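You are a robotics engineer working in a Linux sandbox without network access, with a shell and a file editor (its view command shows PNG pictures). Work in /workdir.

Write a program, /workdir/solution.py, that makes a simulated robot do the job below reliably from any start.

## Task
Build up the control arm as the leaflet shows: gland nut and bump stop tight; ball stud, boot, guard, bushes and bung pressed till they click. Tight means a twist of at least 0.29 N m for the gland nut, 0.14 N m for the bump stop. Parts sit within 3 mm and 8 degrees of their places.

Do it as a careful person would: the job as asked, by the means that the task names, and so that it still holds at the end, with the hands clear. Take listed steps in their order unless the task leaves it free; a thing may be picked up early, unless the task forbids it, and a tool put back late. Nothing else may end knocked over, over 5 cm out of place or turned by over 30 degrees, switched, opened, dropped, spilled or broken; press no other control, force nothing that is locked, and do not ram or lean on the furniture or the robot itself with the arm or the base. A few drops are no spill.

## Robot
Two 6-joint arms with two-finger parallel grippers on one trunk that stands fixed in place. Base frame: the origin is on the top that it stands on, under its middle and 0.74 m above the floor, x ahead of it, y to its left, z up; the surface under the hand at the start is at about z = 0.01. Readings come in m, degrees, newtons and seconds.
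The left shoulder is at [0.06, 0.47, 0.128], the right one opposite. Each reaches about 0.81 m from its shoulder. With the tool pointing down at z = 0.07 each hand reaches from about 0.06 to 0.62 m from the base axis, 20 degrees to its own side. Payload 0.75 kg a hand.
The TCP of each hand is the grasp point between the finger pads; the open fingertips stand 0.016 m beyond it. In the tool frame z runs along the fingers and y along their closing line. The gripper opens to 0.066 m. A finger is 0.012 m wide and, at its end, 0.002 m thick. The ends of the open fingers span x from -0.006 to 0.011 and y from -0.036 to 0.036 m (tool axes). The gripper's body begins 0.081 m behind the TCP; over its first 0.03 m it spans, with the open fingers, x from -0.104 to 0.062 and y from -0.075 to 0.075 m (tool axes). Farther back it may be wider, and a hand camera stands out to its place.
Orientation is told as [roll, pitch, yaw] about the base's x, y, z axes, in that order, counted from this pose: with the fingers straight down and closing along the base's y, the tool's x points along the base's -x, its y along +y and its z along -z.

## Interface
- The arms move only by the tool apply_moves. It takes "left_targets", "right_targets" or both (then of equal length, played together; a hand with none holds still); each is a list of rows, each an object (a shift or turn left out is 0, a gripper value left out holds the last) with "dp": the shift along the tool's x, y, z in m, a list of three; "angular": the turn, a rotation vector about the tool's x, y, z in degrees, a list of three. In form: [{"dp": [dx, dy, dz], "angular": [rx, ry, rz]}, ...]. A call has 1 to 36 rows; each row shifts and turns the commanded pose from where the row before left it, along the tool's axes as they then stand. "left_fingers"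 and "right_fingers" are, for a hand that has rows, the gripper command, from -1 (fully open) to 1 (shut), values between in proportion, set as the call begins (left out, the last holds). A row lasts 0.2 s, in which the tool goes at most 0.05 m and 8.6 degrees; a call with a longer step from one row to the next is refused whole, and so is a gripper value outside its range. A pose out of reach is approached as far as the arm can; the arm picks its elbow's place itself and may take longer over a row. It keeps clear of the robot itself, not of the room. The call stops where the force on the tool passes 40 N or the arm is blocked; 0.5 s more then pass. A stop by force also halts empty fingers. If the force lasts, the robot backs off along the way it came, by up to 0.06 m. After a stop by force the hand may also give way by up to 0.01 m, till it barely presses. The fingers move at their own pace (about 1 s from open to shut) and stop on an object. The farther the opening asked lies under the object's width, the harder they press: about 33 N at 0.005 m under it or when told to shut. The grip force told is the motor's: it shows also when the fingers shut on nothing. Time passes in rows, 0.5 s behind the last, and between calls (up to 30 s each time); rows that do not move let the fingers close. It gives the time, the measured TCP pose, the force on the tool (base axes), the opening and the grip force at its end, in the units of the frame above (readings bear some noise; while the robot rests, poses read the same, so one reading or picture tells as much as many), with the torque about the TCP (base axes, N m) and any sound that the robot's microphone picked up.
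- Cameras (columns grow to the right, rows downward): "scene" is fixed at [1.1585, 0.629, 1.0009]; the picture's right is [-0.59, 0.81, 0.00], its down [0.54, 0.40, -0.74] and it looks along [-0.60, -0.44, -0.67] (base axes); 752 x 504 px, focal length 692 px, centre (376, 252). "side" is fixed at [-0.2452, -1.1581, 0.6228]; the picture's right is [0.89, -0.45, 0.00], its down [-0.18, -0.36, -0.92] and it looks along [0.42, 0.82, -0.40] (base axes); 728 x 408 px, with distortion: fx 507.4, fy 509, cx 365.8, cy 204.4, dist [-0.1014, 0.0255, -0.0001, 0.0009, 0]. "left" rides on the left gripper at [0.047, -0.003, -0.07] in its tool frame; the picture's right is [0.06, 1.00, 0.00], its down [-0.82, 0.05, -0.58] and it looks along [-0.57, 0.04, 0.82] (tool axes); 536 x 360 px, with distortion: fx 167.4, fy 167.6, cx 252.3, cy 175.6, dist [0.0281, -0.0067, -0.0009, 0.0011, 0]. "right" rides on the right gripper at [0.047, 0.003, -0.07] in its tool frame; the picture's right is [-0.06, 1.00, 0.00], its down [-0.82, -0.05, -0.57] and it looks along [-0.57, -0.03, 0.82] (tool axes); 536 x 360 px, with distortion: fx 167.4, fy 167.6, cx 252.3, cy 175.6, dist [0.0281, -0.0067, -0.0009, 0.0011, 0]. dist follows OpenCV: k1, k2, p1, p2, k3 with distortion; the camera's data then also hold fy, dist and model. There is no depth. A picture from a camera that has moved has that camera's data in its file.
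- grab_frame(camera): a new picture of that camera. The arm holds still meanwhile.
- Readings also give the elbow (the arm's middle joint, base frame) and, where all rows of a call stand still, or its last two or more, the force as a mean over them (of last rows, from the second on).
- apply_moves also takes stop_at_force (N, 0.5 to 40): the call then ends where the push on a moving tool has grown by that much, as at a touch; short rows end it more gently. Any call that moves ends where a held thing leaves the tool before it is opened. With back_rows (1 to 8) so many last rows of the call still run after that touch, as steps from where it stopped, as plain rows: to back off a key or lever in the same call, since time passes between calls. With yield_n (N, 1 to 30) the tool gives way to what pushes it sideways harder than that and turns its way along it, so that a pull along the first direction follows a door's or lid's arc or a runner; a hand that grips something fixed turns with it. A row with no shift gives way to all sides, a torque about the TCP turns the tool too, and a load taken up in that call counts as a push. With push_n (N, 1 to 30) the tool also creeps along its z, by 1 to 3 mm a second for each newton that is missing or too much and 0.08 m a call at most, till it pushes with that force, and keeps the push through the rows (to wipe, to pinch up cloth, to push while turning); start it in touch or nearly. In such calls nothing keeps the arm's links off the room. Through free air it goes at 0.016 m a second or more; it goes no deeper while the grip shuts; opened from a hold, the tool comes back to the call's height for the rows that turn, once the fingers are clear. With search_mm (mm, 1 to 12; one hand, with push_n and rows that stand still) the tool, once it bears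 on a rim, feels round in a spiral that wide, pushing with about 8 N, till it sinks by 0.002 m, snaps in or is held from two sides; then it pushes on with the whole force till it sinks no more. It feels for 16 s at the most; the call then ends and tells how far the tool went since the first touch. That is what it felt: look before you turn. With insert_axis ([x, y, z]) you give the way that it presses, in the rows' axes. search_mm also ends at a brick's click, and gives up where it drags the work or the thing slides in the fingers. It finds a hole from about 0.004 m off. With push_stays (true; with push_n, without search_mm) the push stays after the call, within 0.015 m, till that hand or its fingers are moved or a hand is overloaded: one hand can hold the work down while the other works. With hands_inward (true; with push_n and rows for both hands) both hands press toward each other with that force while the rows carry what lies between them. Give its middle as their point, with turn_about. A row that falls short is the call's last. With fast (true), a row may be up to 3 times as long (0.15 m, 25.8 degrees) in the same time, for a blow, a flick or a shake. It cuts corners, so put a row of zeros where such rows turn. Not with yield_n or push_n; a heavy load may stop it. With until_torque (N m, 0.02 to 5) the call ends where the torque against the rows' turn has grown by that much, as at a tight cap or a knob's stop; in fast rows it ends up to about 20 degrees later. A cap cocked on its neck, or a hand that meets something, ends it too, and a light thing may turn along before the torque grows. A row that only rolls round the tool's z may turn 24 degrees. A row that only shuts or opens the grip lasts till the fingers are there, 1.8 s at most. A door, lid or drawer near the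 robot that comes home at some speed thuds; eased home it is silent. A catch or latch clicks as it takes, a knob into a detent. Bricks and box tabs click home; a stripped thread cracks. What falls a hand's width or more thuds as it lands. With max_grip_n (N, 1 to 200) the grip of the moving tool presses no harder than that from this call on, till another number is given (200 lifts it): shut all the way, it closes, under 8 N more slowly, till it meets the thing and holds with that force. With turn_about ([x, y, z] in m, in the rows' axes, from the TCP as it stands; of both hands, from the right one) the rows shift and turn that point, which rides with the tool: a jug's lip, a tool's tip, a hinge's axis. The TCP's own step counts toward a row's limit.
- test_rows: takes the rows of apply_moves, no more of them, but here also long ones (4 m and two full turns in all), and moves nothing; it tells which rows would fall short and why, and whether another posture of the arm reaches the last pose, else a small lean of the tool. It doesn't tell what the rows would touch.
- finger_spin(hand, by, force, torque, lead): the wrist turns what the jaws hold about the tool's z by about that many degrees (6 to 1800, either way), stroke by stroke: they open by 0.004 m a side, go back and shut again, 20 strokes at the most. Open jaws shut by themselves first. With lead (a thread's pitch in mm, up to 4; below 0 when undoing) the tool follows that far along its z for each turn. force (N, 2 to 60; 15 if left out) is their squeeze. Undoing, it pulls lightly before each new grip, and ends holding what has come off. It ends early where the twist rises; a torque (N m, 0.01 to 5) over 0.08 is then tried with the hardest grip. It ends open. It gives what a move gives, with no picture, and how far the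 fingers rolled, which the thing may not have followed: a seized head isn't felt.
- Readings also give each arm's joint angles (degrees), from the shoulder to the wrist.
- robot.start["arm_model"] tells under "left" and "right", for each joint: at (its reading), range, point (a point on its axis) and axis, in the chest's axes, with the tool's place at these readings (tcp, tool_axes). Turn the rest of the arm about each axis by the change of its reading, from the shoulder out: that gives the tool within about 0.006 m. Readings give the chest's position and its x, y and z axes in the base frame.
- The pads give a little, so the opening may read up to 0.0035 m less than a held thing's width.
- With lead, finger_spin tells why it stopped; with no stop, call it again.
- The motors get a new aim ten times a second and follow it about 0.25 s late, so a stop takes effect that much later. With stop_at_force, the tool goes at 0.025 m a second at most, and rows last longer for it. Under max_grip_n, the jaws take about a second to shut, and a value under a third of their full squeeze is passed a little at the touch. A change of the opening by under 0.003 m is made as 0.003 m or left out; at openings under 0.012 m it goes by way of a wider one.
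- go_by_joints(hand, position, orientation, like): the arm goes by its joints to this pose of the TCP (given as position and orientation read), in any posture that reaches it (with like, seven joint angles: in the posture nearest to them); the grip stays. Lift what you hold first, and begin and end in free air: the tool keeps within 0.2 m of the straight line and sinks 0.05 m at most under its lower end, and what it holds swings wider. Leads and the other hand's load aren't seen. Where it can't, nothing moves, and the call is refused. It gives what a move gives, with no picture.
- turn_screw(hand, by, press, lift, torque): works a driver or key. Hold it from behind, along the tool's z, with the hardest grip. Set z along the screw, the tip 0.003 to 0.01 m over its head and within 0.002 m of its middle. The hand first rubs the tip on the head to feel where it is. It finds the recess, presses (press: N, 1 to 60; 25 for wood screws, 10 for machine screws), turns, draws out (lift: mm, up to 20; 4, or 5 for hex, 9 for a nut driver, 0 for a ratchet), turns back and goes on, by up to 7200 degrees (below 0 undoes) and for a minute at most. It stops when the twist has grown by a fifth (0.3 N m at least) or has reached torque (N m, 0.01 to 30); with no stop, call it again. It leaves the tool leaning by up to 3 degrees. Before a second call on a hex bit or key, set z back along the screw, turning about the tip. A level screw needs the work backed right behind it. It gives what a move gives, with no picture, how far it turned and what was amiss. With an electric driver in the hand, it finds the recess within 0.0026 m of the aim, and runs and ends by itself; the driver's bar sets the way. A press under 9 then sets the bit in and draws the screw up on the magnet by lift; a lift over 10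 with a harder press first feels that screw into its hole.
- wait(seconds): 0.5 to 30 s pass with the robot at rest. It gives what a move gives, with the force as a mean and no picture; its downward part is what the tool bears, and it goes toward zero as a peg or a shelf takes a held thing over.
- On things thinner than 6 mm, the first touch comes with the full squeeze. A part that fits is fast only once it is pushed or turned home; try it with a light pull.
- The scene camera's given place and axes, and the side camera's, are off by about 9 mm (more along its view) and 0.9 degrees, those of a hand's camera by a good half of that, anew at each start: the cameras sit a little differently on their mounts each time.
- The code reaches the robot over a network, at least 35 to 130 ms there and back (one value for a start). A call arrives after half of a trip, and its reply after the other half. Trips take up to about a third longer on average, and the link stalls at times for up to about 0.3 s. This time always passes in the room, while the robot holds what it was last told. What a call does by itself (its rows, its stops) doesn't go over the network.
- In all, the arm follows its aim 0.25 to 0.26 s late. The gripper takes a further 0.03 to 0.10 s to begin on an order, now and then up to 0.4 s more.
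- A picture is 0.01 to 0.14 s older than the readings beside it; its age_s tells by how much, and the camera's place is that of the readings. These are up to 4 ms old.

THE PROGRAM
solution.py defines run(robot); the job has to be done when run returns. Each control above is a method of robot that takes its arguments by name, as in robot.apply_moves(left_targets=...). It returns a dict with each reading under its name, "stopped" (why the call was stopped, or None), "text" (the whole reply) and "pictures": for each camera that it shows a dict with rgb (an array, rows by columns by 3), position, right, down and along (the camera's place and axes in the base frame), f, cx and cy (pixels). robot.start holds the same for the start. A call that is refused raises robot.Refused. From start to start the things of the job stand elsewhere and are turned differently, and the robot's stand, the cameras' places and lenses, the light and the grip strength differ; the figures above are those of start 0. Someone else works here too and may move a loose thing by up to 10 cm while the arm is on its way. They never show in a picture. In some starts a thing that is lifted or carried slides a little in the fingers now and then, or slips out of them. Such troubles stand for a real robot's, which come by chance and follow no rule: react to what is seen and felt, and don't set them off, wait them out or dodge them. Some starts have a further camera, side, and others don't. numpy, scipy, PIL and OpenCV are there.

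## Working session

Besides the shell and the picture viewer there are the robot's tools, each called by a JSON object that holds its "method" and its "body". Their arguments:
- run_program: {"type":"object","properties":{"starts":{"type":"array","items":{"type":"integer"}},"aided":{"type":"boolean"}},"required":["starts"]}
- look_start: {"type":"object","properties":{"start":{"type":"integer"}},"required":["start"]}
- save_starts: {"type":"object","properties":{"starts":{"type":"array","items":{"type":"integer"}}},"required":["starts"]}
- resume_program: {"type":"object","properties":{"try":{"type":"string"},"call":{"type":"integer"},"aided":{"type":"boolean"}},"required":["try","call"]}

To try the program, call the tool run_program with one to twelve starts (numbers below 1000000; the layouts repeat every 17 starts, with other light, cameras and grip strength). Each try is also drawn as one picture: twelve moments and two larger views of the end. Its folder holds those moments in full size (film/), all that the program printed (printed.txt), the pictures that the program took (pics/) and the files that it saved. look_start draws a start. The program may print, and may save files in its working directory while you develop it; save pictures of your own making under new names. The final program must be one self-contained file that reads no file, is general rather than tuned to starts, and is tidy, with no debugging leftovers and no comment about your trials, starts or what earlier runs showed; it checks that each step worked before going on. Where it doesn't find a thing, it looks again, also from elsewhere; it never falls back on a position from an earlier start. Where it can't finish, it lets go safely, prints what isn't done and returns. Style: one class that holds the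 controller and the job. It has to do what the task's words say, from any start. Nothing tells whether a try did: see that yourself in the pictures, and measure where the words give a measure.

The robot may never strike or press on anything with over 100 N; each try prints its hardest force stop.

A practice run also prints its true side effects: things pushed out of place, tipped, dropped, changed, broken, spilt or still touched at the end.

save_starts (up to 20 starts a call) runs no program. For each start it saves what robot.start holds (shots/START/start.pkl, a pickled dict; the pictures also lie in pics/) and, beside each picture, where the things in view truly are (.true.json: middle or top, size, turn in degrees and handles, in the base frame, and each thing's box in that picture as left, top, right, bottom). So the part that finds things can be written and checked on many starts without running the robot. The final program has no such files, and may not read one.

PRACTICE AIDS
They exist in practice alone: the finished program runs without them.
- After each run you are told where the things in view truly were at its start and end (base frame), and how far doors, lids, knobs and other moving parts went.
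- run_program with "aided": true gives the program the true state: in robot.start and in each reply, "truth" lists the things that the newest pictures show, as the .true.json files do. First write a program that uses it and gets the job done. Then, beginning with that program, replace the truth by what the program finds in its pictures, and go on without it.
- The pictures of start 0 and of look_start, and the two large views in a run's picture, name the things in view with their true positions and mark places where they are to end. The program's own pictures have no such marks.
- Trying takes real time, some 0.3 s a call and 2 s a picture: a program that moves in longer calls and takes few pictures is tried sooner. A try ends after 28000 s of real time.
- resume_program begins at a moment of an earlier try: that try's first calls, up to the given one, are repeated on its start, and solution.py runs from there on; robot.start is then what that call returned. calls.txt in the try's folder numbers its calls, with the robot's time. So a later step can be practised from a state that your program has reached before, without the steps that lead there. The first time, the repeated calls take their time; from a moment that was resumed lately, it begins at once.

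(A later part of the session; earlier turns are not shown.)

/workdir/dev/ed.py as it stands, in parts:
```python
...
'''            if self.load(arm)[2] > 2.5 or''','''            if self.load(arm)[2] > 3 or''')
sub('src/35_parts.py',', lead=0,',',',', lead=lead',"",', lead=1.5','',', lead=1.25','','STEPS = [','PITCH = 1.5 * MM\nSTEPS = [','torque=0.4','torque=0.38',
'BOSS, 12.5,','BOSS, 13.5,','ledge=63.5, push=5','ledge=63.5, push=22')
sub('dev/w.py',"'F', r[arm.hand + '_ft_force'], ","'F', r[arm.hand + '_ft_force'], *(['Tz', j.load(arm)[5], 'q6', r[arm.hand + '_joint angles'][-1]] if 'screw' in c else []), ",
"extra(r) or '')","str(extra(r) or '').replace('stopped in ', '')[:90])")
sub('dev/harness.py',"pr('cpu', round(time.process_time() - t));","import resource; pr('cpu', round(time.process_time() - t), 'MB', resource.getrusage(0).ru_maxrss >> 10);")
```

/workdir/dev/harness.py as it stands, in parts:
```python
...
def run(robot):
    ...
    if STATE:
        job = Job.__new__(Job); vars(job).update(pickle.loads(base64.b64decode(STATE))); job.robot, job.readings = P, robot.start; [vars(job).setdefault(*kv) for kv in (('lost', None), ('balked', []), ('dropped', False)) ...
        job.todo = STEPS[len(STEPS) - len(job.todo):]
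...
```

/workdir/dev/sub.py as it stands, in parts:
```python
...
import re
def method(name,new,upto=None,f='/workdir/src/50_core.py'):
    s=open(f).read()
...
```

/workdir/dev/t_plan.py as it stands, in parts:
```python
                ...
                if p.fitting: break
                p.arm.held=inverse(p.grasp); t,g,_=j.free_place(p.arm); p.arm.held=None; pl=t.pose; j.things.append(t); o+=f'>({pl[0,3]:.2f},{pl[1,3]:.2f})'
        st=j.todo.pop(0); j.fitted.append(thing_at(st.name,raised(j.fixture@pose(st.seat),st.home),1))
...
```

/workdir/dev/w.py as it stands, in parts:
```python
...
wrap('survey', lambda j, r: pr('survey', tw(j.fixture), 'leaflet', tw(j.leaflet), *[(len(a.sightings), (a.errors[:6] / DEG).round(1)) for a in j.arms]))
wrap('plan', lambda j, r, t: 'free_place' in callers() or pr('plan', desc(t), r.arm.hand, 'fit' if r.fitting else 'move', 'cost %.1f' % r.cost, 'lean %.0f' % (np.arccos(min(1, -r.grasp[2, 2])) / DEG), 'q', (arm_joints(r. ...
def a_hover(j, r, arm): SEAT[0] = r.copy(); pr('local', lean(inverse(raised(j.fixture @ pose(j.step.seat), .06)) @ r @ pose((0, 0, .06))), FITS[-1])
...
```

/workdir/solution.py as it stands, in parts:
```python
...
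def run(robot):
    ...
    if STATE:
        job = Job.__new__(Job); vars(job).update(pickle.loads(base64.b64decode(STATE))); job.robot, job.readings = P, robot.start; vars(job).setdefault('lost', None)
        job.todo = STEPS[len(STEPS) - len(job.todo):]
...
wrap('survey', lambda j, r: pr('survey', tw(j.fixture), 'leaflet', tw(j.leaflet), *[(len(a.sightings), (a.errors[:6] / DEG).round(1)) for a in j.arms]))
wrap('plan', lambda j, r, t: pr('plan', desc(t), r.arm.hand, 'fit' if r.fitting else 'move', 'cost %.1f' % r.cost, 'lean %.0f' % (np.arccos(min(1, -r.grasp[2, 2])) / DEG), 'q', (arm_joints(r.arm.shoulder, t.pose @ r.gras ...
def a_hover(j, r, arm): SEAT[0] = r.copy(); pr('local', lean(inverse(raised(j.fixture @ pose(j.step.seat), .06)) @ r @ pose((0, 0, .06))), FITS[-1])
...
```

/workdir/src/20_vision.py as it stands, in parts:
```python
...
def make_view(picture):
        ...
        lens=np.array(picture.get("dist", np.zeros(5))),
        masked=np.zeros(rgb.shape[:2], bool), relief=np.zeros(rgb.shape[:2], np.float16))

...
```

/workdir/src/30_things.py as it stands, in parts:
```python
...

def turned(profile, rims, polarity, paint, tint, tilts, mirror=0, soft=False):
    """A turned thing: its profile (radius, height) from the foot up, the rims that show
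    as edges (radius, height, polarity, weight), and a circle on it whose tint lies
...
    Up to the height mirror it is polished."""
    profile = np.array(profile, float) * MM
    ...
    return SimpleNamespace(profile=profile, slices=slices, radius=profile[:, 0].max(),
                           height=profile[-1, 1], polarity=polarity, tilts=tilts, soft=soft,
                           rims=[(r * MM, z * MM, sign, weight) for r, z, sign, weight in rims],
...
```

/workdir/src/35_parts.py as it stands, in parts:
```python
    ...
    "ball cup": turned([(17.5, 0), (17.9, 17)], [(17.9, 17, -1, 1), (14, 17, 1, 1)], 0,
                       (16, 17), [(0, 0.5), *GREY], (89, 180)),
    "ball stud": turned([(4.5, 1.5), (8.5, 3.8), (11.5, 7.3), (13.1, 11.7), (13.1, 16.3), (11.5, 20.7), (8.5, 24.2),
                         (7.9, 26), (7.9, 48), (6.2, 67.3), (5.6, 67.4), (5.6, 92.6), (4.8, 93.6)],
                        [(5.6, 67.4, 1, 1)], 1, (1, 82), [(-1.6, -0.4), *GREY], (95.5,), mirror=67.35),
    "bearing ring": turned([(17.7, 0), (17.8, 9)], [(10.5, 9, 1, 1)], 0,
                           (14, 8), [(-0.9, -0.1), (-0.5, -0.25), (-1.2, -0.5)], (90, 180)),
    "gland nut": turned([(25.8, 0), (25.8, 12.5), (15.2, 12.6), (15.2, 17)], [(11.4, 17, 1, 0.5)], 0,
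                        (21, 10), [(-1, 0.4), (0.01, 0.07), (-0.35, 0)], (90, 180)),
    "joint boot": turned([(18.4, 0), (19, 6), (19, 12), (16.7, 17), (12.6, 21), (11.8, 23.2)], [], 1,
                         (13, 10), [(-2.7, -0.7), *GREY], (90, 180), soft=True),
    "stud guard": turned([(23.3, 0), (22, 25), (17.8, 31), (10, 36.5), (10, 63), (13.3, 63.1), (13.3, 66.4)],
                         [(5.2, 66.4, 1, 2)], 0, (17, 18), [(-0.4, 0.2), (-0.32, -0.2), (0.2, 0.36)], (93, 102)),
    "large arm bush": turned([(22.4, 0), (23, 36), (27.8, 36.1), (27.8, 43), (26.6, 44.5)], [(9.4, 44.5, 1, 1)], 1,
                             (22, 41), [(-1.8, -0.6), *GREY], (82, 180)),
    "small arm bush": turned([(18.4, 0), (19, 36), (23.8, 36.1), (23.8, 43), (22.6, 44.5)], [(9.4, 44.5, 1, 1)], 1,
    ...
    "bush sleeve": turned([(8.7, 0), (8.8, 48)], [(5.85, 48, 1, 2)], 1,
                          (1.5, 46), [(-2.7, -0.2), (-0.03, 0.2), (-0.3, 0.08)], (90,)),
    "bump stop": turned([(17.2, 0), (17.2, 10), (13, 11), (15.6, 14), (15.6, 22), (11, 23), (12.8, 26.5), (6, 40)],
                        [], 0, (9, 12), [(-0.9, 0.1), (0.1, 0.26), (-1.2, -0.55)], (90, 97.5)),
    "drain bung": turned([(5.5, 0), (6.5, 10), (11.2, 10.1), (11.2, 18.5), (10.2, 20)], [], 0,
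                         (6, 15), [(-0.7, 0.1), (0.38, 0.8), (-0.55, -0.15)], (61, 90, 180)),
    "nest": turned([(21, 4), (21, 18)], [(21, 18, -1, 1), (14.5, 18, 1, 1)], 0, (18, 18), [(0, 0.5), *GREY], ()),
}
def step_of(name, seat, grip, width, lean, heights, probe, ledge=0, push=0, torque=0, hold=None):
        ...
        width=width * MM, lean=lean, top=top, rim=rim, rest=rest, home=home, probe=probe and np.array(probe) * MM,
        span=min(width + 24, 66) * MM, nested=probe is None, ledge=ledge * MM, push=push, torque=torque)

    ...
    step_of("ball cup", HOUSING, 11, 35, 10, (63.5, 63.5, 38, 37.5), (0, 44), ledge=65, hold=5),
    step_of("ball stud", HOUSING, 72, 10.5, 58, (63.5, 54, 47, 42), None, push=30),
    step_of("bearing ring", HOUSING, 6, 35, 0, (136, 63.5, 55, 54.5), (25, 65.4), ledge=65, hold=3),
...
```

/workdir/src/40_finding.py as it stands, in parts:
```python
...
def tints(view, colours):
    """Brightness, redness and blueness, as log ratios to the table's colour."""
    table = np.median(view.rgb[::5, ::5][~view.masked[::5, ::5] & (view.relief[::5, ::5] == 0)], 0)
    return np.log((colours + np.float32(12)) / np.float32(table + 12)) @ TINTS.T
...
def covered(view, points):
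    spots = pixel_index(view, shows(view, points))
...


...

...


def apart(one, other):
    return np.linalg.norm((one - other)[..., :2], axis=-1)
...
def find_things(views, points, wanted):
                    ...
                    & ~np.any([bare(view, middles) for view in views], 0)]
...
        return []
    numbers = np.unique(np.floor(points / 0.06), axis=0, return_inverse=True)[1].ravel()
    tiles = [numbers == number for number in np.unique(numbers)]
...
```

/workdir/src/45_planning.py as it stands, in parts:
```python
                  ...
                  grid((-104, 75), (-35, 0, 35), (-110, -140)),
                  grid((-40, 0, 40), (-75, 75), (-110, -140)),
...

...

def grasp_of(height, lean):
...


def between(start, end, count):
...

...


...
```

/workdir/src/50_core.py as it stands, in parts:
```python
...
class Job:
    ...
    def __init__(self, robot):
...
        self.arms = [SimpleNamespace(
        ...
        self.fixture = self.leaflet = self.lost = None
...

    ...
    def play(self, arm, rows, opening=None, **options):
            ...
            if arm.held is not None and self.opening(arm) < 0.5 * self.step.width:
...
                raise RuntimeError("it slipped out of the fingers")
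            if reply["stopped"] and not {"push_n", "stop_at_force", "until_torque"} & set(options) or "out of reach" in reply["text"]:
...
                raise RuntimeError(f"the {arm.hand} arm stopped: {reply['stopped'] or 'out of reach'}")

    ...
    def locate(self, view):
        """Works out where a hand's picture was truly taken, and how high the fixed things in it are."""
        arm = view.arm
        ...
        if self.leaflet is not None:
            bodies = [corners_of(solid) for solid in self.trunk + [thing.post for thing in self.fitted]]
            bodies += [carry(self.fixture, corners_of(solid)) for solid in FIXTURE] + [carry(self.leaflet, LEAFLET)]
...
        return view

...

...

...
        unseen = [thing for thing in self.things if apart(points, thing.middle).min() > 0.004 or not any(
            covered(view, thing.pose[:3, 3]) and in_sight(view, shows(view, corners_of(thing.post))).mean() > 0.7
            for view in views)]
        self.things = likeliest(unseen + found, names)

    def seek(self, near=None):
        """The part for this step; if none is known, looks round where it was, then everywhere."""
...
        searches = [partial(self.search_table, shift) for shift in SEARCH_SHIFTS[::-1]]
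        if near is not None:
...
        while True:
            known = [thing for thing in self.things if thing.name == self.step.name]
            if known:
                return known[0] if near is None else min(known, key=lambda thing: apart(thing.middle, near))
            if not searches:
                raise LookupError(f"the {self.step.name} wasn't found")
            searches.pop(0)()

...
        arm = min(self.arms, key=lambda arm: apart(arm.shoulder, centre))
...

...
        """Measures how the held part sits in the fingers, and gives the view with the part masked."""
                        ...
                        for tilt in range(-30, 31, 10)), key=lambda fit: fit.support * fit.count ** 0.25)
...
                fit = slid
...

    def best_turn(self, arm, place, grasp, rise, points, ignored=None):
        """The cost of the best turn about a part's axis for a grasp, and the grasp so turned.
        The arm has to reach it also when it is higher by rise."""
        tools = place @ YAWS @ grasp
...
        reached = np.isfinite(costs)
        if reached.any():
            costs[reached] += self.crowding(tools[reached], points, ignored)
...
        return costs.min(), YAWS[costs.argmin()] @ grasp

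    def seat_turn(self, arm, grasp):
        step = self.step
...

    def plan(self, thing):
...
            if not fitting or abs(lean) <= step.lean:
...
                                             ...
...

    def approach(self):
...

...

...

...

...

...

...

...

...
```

```bash
cd /workdir/dev; python3 - <<'E'
from sub import *
# ---- kinds: tilts
sub('src/30_things.py','tint, mirror=0, soft=False):','tint, tilts, mirror=0, soft=False):','polarity=polarity, soft=soft,','polarity=polarity, tilts=tilts, soft=soft,',
 'within the given bounds. Up to the height mirror it is polished."""','within the given bounds. Knocked over, it rests at one of the tilts (degrees).\n    Up to the height mirror it is polished."""')
sub('src/35_parts.py','(16, 17), [(0, 0.5), *GREY])','(16, 17), [(0, 0.5), *GREY], (89, 180))',
'*GREY], mirror','*GREY], (95.5,), mirror','(-1.2, -0.5)])','(-1.2, -0.5)], (90, 180))','(-0.35, 0)])','(-0.35, 0)], (90, 180))',
'*GREY], soft','*GREY], (90, 180), soft','(0.2, 0.36)])','(0.2, 0.36)], (93, 102))','[(-1.8, -0.6), *GREY])','[(-1.8, -0.6), *GREY], (82, 180))',
'(-0.3, 0.08)])','(-0.3, 0.08)], (90,))','(-1.2, -0.55)])','(-1.2, -0.55)], (90, 97.5))','(-0.55, -0.15)])','(-0.55, -0.15)], (61, 90, 180))',
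'(18, 18), [(0, 0.5), *GREY])','(18, 18), [(0, 0.5), *GREY], ())')
sub('src/20_vision.py','hidden=np.zeros(rgb.shape[:2], bool))','relief=np.zeros(rgb.shape[:2], np.float16))')
sub('src/40_finding.py','[~(view.masked | view.hidden)[::5, ::5]]','[~view.masked[::5, ::5] & (view.relief[::5, ::5] == 0)]',
'''    return ~view.masked[spots] & ~view.hidden[spots] & (np.linalg.norm(points - view.camera[:3, 3], axis=-1) < FARTHEST)
''','''    return (~view.masked[spots] & (view.relief[spots] < points[..., 2] + MM)
            & (np.linalg.norm(points - view.camera[:3, 3], axis=-1) < FARTHEST))
''',
'''def apart(one''','''def attitudes(kind, tilt, stride):
    """A thing's poses as it rests at the origin with this tilt, turned every way."""
    if tilt == 0:
        return [np.eye(4)]
    frame = pose(rotation=turn(Y_AXIS * tilt * DEG)) @ pose(-Z_AXIS * kind.height / 2)
    frame = raised(frame, -carry(frame, circles(kind.profile))[:, 2].min())
    return [on_table(0, 0, yaw * DEG) @ frame for yaw in range(0, 360, 360 if tilt == 180 else stride)]


def apart(one''',
'''    numbers = np.unique(np.floor''','''    if not len(points):
        return []
    numbers = np.unique(np.floor''')
func('45_planning.py','grasp_of','''
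def grasp_of(height, lean):
    """The tool's pose in a part's axes, with the fingertips' leading corner at a height."""
    sine, cosine = np.abs([np.sin(lean * DEG), np.cos(lean * DEG)])
    behind = sine * (5 + 4 * cosine) * MM * (1 if abs(lean) < 115 else -1)
    return tool_pose(Z_AXIS * (height + behind), 0, lean) @ pose(4 * MM * sine * Z_AXIS - FINGERTIP)
''')
sub('src/45_planning.py','''(-75, 75), (-110, -140))] * MM''','''(-75, 75), (-110, -140)),
                  grid((-30, 30), (-30, 30), (-190, -235))] * MM''')
open('/workdir/src/45_planning.py','a').write('''def grazing(tools):
    """The cost of having the hand's body so near the table, and its fingers so uneven."""
    return crowding((tools[:, 2, :3] @ HAND_BODY.T).min(1) + tools[:, 2, 3] - 2 * MM) + (tools[:, 2, 1] / 0.08) ** 2


def landing(kind, grasp):
    """The cost of the most upright tilt at which a part can be put down in a grasp, and that tilt."""
    return min((20 + tilt / 3 + grazing(attitudes(kind, tilt, 360)[0] @ YAWS @ grasp).min(), tilt)
               for tilt in (0, *kind.tilts))


''')
sub('src/50_core.py','''            bodies = [corners_of(solid) for solid in self.trunk + [thing.post for thing in self.fitted]]
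            bodies += [carry(self.fixture, corners_of(solid)) for solid in FIXTURE] + [carry(self.leaflet, LEAFLET)]
            view.hidden = cover(view, [carry(inverse(view.camera), body) for body in bodies], 2)
''','''            bodies = [corners_of(solid) for solid in self.trunk + [thing.post for thing in self.fitted]]
            bodies += [carry(self.fixture, corners_of(solid)) for solid in FIXTURE] + [carry(self.leaflet, LEAFLET)]
            for body in sorted(bodies, key=lambda body: body[:, 2].max()):
                view.relief[cover(view, [carry(inverse(view.camera), body)], 2)] = body[:, 2].max()
''','and what hides the table in it."""','and how high the fixed things in it are."""',
'self.things, self.todo, self.fitted = [], list(STEPS), []','self.things, self.todo, self.fitted, self.balked = [], list(STEPS), [], []',
'self.robot, self.readings, self.clicked = robot, robot.start, False','self.robot, self.readings = robot, robot.start\n        self.clicked = self.dropped = False',
'arm.held, self.lost = None, self.tool(arm)[:3, 3]','arm.held, self.dropped, self.lost = None, True, self.tool(arm)[:3, 3]',
'''                raise RuntimeError(f"the {arm.hand} arm stopped''','''                self.balked.append(self.tool(arm))
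                raise RuntimeError(f"the {arm.hand} arm stopped''',
'def look_past(self, arm):','def look_past(self, arm, margin=0.27):',
'if slid.support > max(1.35 * fit.support, fit.support + 0.22):','if slid.support > fit.support + margin:',
'''0.01))
                self.look_past(arm)''','''0.01))
                self.look_past(arm, 0.17)''')
method('scan','''
    def floor(self, centre, radius):
        """The points near a place on which a thing may rest: on the table, the plate or the control arm."""
        points = TABLE[apart(TABLE, centre) < radius]
        inside = [gap_to(solid, carry(inverse(self.fixture), points)) < 0 for solid in FIXTURE[:4]]
        return np.vstack([points[~inside[0]]] + [points[on] + solid.top * Z_AXIS for on, solid in zip(inside, FIXTURE)])

    def scan(self, views, points, thorough=False):
        """Brings the list of loose things up to date, as far as the views show these points. To be
        thorough, it looks for the step's part also on the fixture, lying, and upside down."""
        step, names = self.step, [step.name for step in self.todo] + ["nest"]
        found = find_things(views, points[points[:, 2] == 0], [(name, np.eye(4)) for name in dict.fromkeys(names)])
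        sure = [thing for thing in likeliest(found, names) if thing.score > 0.7]
        if thorough and (self.dropped or all(thing.name != step.name for thing in sure)):
            for thing in sure:
                if thing.name != step.name and thing.score > 0.8:
                    points = points[apart(points, thing.middle) > thing.kind.radius + 0.005]
            found += find_things(views, points, [(step.name, attitude) for tilt in (0, *step.kind.tilts)
                                                 for attitude in attitudes(step.kind, tilt, 12)])
        unseen = [thing for thing in self.things if apart(points, thing.middle).min() > 0.004 or not any(
            covered(view, thing.pose[:3, 3]) and in_sight(view, shows(view, corners_of(thing.post))).mean() > 0.7
            for view in views)]
        self.things = likeliest(unseen + found, names)

    def seek(self, near=None):
        """The part for this step; if none is known, looks round where it was, then everywhere."""
        if self.lost is not None:
            self.search_round(self.lost, (-70, 0, 70))
            near, self.lost = self.lost, None
        searches = [partial(self.search_table, shift) for shift in SEARCH_SHIFTS[::-1]]
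        if near is not None:
            searches.insert(0, partial(self.search_round, near, (-110, -35, 35, 110)))
        while True:
            known = [thing for thing in self.things if thing.name == self.step.name]
            if known:
                return known[0] if near is None else min(known, key=lambda thing: apart(thing.middle, near))
            if not searches:
                raise LookupError(f"the {self.step.name} wasn't found")
            searches.pop(0)()

    def search_round(self, centre, yaws):
        arm = min(self.arms, key=lambda arm: apart(arm.shoulder, centre))
        self.make_room(arm)
        bearing, views = np.arctan2(*(centre - arm.shoulder)[1::-1]) / DEG, []
        for yaw in yaws:
            self.travel(arm, tool_pose((*centre[:2], 0.22), bearing + yaw), opening=WIDEST)
            views.append(self.look(arm))
        self.scan(views, self.floor(centre, 0.25), True)

    def search_table(self, shift):
        stations = np.add(GAUGE_STATIONS[1:3] + TABLE_STATIONS, shift)
        stations[:, 2] = np.maximum(stations[:, 2], 0.2)
        self.scan([view for arm in self.arms for view in self.tour(arm, stations)], self.floor(TABLE[0], np.inf), True)
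''','search_table')
sub('src/50_core.py','''            for thing in sure:
                if thing.name != step.name and thing.score > 0.8:
                    points = points[apart(points, thing.middle) > thing.kind.radius + 0.005]
            found += find_things(views, points, [(step.name, attitude) for tilt in (0, *step.kind.tilts)
                                                 for attitude in attitudes(step.kind, tilt, 12)])
''','''            free = np.ones(len(points), bool)
            for thing in sure:
                free &= (thing.name == step.name) | (gap_to(thing.post, points) > 0.005)
            for tilt in (0, *step.kind.tilts):
                found += find_things(views, points[free], [(step.name, way) for way in attitudes(step.kind, tilt, 12)])
''')
method('best_turn','''
    def best_turn(self, arm, place, grasp, rise, points, ignored=None):
        """The cost of the best turn about a part's axis for a grasp, and the grasp so turned.
        The arm has to reach it also when it is higher by rise."""
        tools = place @ YAWS @ grasp
        costs = np.array([cost + max(strain(arm, tool), strain(arm, raised(tool, rise))) if cost < 100 else np.inf
                          for cost, tool in zip(grazing(tools), tools)])
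        reached = np.isfinite(costs)
        if reached.any():
            costs[reached] += self.crowding(tools[reached], points, ignored)
        for balk in self.balked:
            costs += 15 * (apart(tools[:, :3, 3], balk[:3, 3]) < 0.05) * ((tools * balk)[:, :3, :3].sum((1, 2)) > 2.8)
        return costs.min(), YAWS[costs.argmin()] @ grasp
''')
method('plan','''
    def plan(self, thing):
        """Chooses the arm and the grasp: one with which the part can be fitted, if there is
        one, and else one with which it can be put down more upright, or at a better place."""
        step, plans, tilt = self.step, [], np.arccos(np.clip(thing.pose[2, 2], -1, 1)) / DEG
        leans = LEANS if tilt < 30 else np.outer((1, -1), tilt - np.array([0, 20, 32, 38, 42, 46, 50])).ravel()
        for arm, lean, fitting in product(self.arms, leans, (True, False)):
            if not fitting or abs(lean) <= step.lean:
                hold = step.hold if abs(lean) < 115 else min(step.hold + 0.007, step.kind.height - 0.003)
                cost, grasp = self.best_turn(arm, thing.pose, grasp_of(step.grip if fitting else hold, lean), 0.015,
                                             hand_points(step.span), thing)
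                if np.isfinite(cost):
                    cost += ((min(abs(lean), 36) / 9) ** 2 + self.seat_turn(arm, grasp)[0] if fitting
                             else landing(step.kind, grasp)[0] + (min(abs(lean), 40) / 20) ** 2)
                depth = thing.post.top - carry(thing.pose @ grasp, FINGER[:4])[:, 2].min()
                plans.append(SimpleNamespace(cost=cost, arm=arm, grasp=grasp, depth=depth, fitting=fitting))
        return min(plans, key=lambda plan: plan.cost)

    def approach(self):
        """Brings an open hand over the part, following it if it was moved meanwhile."""
        thing = self.seek()
        for _ in range(5):
            plan, expected = self.plan(thing), thing
            if plan.cost > 250:
                self.things = [other for other in self.things if other is not thing]
                raise RuntimeError("no hand gets at it")
            self.make_room(plan.arm)
            self.travel(plan.arm, raised(thing.pose @ plan.grasp, plan.depth + 0.05), opening=WIDEST)
            self.scan([self.look(plan.arm)], self.floor(expected.middle, 0.11), True)
            thing = self.seek(expected.middle)
            tool = thing.pose @ plan.grasp
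            if (apart(tool[:3, 3], self.tool(plan.arm)[:3, 3]) < 0.05 and apart(thing.middle, expected.middle) < 0.015
                    and thing.pose[:3, 2] @ expected.pose[:3, 2] > 0.95
                    and self.crowding([tool], hand_points(self.step.span), thing)[0] < plan.cost + 30):
                return thing, plan
        raise RuntimeError("it doesn't stay where it was seen")

    def pick(self, thing, plan):
        arm, step = plan.arm, self.step
        self.move(arm, raised(thing.pose @ plan.grasp, plan.depth + 0.012), pace=0.015)
        seen = examine([self.look(arm)], step.name, thing.pose)
        if seen.score < 0.4:
            raise RuntimeError("it is no longer there")
        place = raised(seen.pose, seen.lift)
        self.play(arm, [STILL], step.span)
        if not self.sink(arm, place @ plan.grasp):
            self.balked.append(self.tool(arm))
            raise RuntimeError("the fingers didn't get round it")
        self.things = [other for other in self.things if other is not thing]
        self.take(arm, place)
''','pick')
method('free_place','''
    def free_place(self, arm):
        """A free place to put the held part on, from which a hand can take it on, and the tool's pose for that."""
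        step, grasp = self.step, inverse(arm.held)
        tilt = landing(step.kind, grasp)[1]
        taker = min(self.arms, key=lambda other: self.seat_turn(other, grasp_of(step.grip, 0))[0] + 5 * (other is not arm))
        nest = next((thing for thing in self.things if thing.name == "nest" and step.nested and tilt == 0), None)
        spots = nest.pose[None, :3, 3] if nest else grid(np.arange(0.08, 0.5, 0.01), np.arange(-0.55, 0.55, 0.01), [0])
        room = self.gaps(spots, nest) - step.kind.radius
        merits = np.minimum(room, 0.05 if grasp[2, 2] < -0.85 else 0.09) / 0.01 - 3 * apart(spots, self.tool(arm)[:3, 3])
        for other in (arm, taker):
            merits -= (np.maximum(np.abs(apart(spots, other.shoulder) - 0.38) - 0.12, 0) / 0.03) ** 2
        options = [(np.inf, None, None)]
        for k, attitude in product(best_places(spots, (merits + 20) * (room > 0.008), 0.04, 8),
                                   attitudes(step.kind, tilt, 30)):
            thing = thing_at(step.name, pose(spots[k]) @ attitude, 0.5)
            cost, turned = self.best_turn(arm, thing.pose, grasp, 0.03, hand_points(step.span), nest)
            if cost < 250 and self.gaps(spots[k], nest) > thing.post.radius + 0.005:
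                options.append((cost + self.plan(thing).cost - merits[k], thing, thing.pose @ turned))
        cost, thing, tool = min(options, key=lambda option: option[0])
        if cost > 300:
            raise LookupError(f"there is no room to put the {step.name} down")
        return thing, tool, nest

    def put_down(self, arm):
        for _ in range(3):
            thing, tool, nest = self.free_place(arm)
            self.travel(arm, raised(tool, 0.07))
            self.scan([self.look_past(arm)], self.floor(thing.middle, 0.09))
            if nest or self.gaps(thing.middle * [1, 1, 0]) > thing.post.radius + 0.003:
                break
        self.sink(arm, self.aim(arm, raised(thing.pose, 3 * MM)))
        if carry(self.tool(arm), FINGERTIP)[2] > carry(tool, FINGERTIP)[2] + 0.012:
            self.balked.append(self.tool(arm))
            raise RuntimeError("something is where it was to be put down")
        self.press(arm, 3)
        self.things.insert(0, thing)
        self.let_go(arm, self.step.span, thing.post.top + 0.015)
''','put_down')
sub('src/35_parts.py','ledge=ledge * MM, push','span=min(width + 24, 66) * MM, nested=probe is None, ledge=ledge * MM, push','72, 10.5, 30,','72, 10.5, 58,')
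sub('src/50_core.py','self.step.width + 0.022','self.step.span','step.width + 0.022','step.span','raised(goal, -4 * MM)','raised(goal, -5 * MM)')
method('take_back','''
    def take_back(self, arm, seat):
        """Takes a part that won't go home out of its seat."""
        step = self.step
        tips = max(step.ledge + MM, step.rest + step.grip)
        self.play(arm, [STILL], step.span)
        self.sink(arm, self.on_axis(arm, raised(seat, tips), FINGERTIP))
        self.take(arm, raised(seat, tips - step.grip))
''')
method('do_step','''
    def do_step(self):
        """Fits the next part; after a mishap it goes on from wherever the part then is."""
        step, stage = self.step, "fetch"
        self.balked, self.dropped, self.lost = [], False, None
        for attempt in range(12):
            try:
                if attempt:
                    self.back_off()
                if stage == "finish":
                    seat = self.hover(arm)
                else:
                    stage = "fetch"
                    arm = self.fetch(afresh=attempt % 3 == 2)
                    stage = "install"
                    seat = self.install(arm)
                    stage = "finish"
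                if self.finish(arm, seat):
                    return
                stage = "fetch"
                self.take_back(arm, seat)
                raise RuntimeError("it didn't go home")
            except RuntimeError as mishap:
                print(f"{step.name}: {mishap}; trying again")
                if (stage == "install" and arm.held is None and step.probe is not None
                        and apart(self.lost, carry(self.fixture, step.seat)) < 0.02):
                    stage = "finish"
        raise LookupError(f"the {step.name} couldn't be fitted")
''')
method('fetch','''
    def fetch(self, afresh):
        """Gives an arm that holds the part so that it can be fitted; afresh asks for a new grip."""
        arm, fitting = next((arm for arm in self.arms if arm.held is not None), None), not afresh
        for _ in range(7):
            if arm:
                if fitting and self.holds_well(arm):
                    return arm
                self.put_down(arm)
            thing, plan = self.approach()
            arm, fitting = plan.arm, plan.fitting
            self.pick(thing, plan)
        raise RuntimeError("no hand got a good hold on it")
''')
sub('dev/harness.py',"vars(job).setdefault('lost', None)","[vars(job).setdefault(*kv) for kv in (('lost', None), ('balked', []), ('dropped', False))]")
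sub('dev/w.py',"wrap('plan', lambda j, r, t: pr(","wrap('plan', lambda j, r, t: 'free_place' in callers() or pr(")
sub('dev/t_plan.py',"pl,g=j.free_place(p.arm); p.arm.held=None; t=thing_at(t.name,pl,1);","t,g,_=j.free_place(p.arm); p.arm.held=None; pl=t.pose;")
E
python3 t_plan.py
```

```text
0 [ 0.37 -0.11]  cup:l0/0 stud:l20/6 ring:l0/1 nut:l10/21>(0.18,0.08) nut:lnan/1 boot:l0/1 guar:l0/1 bush:r0/0 bush:r0/0 slee:r0/0 slee:r0/0 stop:r0/0 bung:r0/0 3
1 [ 0.37 -0.01]  cup:l0/0 stud:l0/0 ring:l0/0 nut:l0/1 boot:l10/1 guar:l0/0 bush:r0/0 bush:r0/0 slee:r0/0 slee:r0/1 stop:r0/20>(0.19,-0.01) stop:lnan/0 bung:r10/1 3
2 [0.32 0.04]  cup:l0/0 stud:l0/0 ring:l0/1 nut:l0/0 boot:l0/1 guar:l0/0 bush:r0/0 bush:r20/22>(0.28,-0.23) bush:r0/0 slee:r10/1 slee:r0/0 stop:r0/20>(0.14,-0.02) stop:l0/0 bung:r0/0 5
4 [ 0.37 -0.01]  cup:l10/3 stud:l0/1 ring:l0/0 nut:l0/0 boot:l0/0 guar:l0/1 bush:r20/22>(0.18,-0.12) bush:r0/0 bush:r0/0 slee:r0/0 slee:r0/0 stop:r0/20>(0.19,-0.01) stop:lnan/0 bung:r0/0 5
5 [0.32 0.04]  cup:l0/2 stud:l0/0 ring:l0/0 nut:l0/0 boot:l0/0 guar:l0/0 bush:r0/0 bush:r0/0 slee:r0/0 slee:r0/0 stop:r0/20>(0.14,-0.02) stop:l0/0 bung:r0/0 4
6 [ 0.27 -0.11]  cup:l0/0 stud:r10/3 ring:lnan/0 nut:l0/0 boot:l10/5 guar:l0/0 bush:r0/0 bush:r0/0 slee:r0/1 slee:r0/0 stop:r0/0 bung:r0/0 2
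8 [ 0.37 -0.11]  cup:lnan/1 stud:l0/0 ring:l0/1 nut:l0/1 boot:l10/2 guar:l0/1 bush:r0/0 bush:r10/1 slee:r0/0 slee:r0/0 stop:r0/0 bung:r0/0 2
9 [0.37 0.1 ]  cup:l10/2 stud:l0/0 ring:l0/1 nut:l0/0 boot:l0/2 guar:l0/0 bush:r10/2 bush:r10/1 slee:r10/2 slee:r30/25>(0.20,0.01) slee:lnan/1 stop:r0/20>(0.19,-0.01) stop:lnan/0 bung:r10/5 7
10 [ 0.27 -0.06]  cup:l0/0 stud:lnan/0 ring:l0/0 nut:l0/3 boot:l0/1 guar:l0/0 bush:r0/0 bush:r0/0 slee:r0/0 slee:r0/0 stop:r0/0 bung:r0/0 2
11 [ 0.27 -0.11]  cup:l0/0 stud:l10/1 ring:l0/0 nut:l0/4 boot:l0/1 guar:l0/0 bush:r0/2 bush:r0/1 slee:r0/0 slee:r0/0 stop:r0/0 bung:r0/0 3
12 [ 0.37 -0.11]  cup:l10/2 stud:l10/1 ring:l0/1 nut:l0/1 boot:l20/23>(0.40,0.47) boot:l0/1 guar:l10/1 bush:r0/0 bush:r10/1 slee:r0/0 slee:r0/0 stop:r0/0 bung:r0/0 3
14 [ 0.32 -0.06]  cup:l0/1 stud:l0/0 ring:l0/2 nut:l0/0 boot:l0/0 guar:l0/0 bush:r0/0 bush:r0/1 slee:r0/0 slee:r0/0 stop:r0/1 bung:r0/0 2
16 [ 0.37 -0.11]  cup:l10/2 stud:l0/1 ring:lnan/1 nut:l0/1 boot:l0/1 guar:l0/1 bush:r10/2 bush:r0/0 slee:r0/0 slee:r0/0 stop:r0/0 bung:r0/1 2/workdir/dev/t_plan.py:17: RuntimeWarning: invalid value encountered in arccos
  p=j.plan(t); o+=f" {t.name.split()[-1][:4]}:{p.arm.hand[0]}{np.arccos(-p.grasp[2,2])/DEG:.0f}/{p.cost:.0f}"; j.things=[x for x in j.things if x is not t]
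```

```bash
cd /workdir; ls; wc -l src/*; ls dev; ls runs | tail -15
```

```text
dev
pics
runs
shots
solution.py
src
start0
tmp
  168 src/10_geometry.py
  312 src/20_vision.py
   87 src/30_things.py
   64 src/35_parts.py
  136 src/40_finding.py
   94 src/45_planning.py
  696 src/50_core.py
    4 src/90_run.py
 1561 total
ba1.py
ba2.py
base.py
build.py
data.py
e1.py
e2.py
e3.py
e4.py
ed.py
finger.py
fixfit.py
geo.py
harness.py
kf1.py
kf2.py
kin.py
layouts.py
lg
lib.py
old_weight.py
show.py
st
sub.py
t_cal.py
t_col.py
t_cov.py
t_dbg.py
t_find.py
t_fric.py
t_grip.py
t_held.py
t_inhand.py
t_kin.py
t_kin2.py
t_kin3.py
t_model.py
t_mount.py
t_nest.py
t_obs.py
t_parts.py
t_plan.py
t_prof.py
t_ref.py
t_rob.py
t_stiff.py
t_stud.py
t_surv.py
t_z.py
util.py
vw.py
w.py
x0.py
x1.py
x2.py
x3.py
x4.py
x5.py
x6.py
x7.py
x8.py
017_start6
017_start7
017_start8
018_start8
019_start4
020_start18
020_start19
020_start20
020_start21
020_start22
020_start23
020_start24
020_start26
020_start27
020_start28
```

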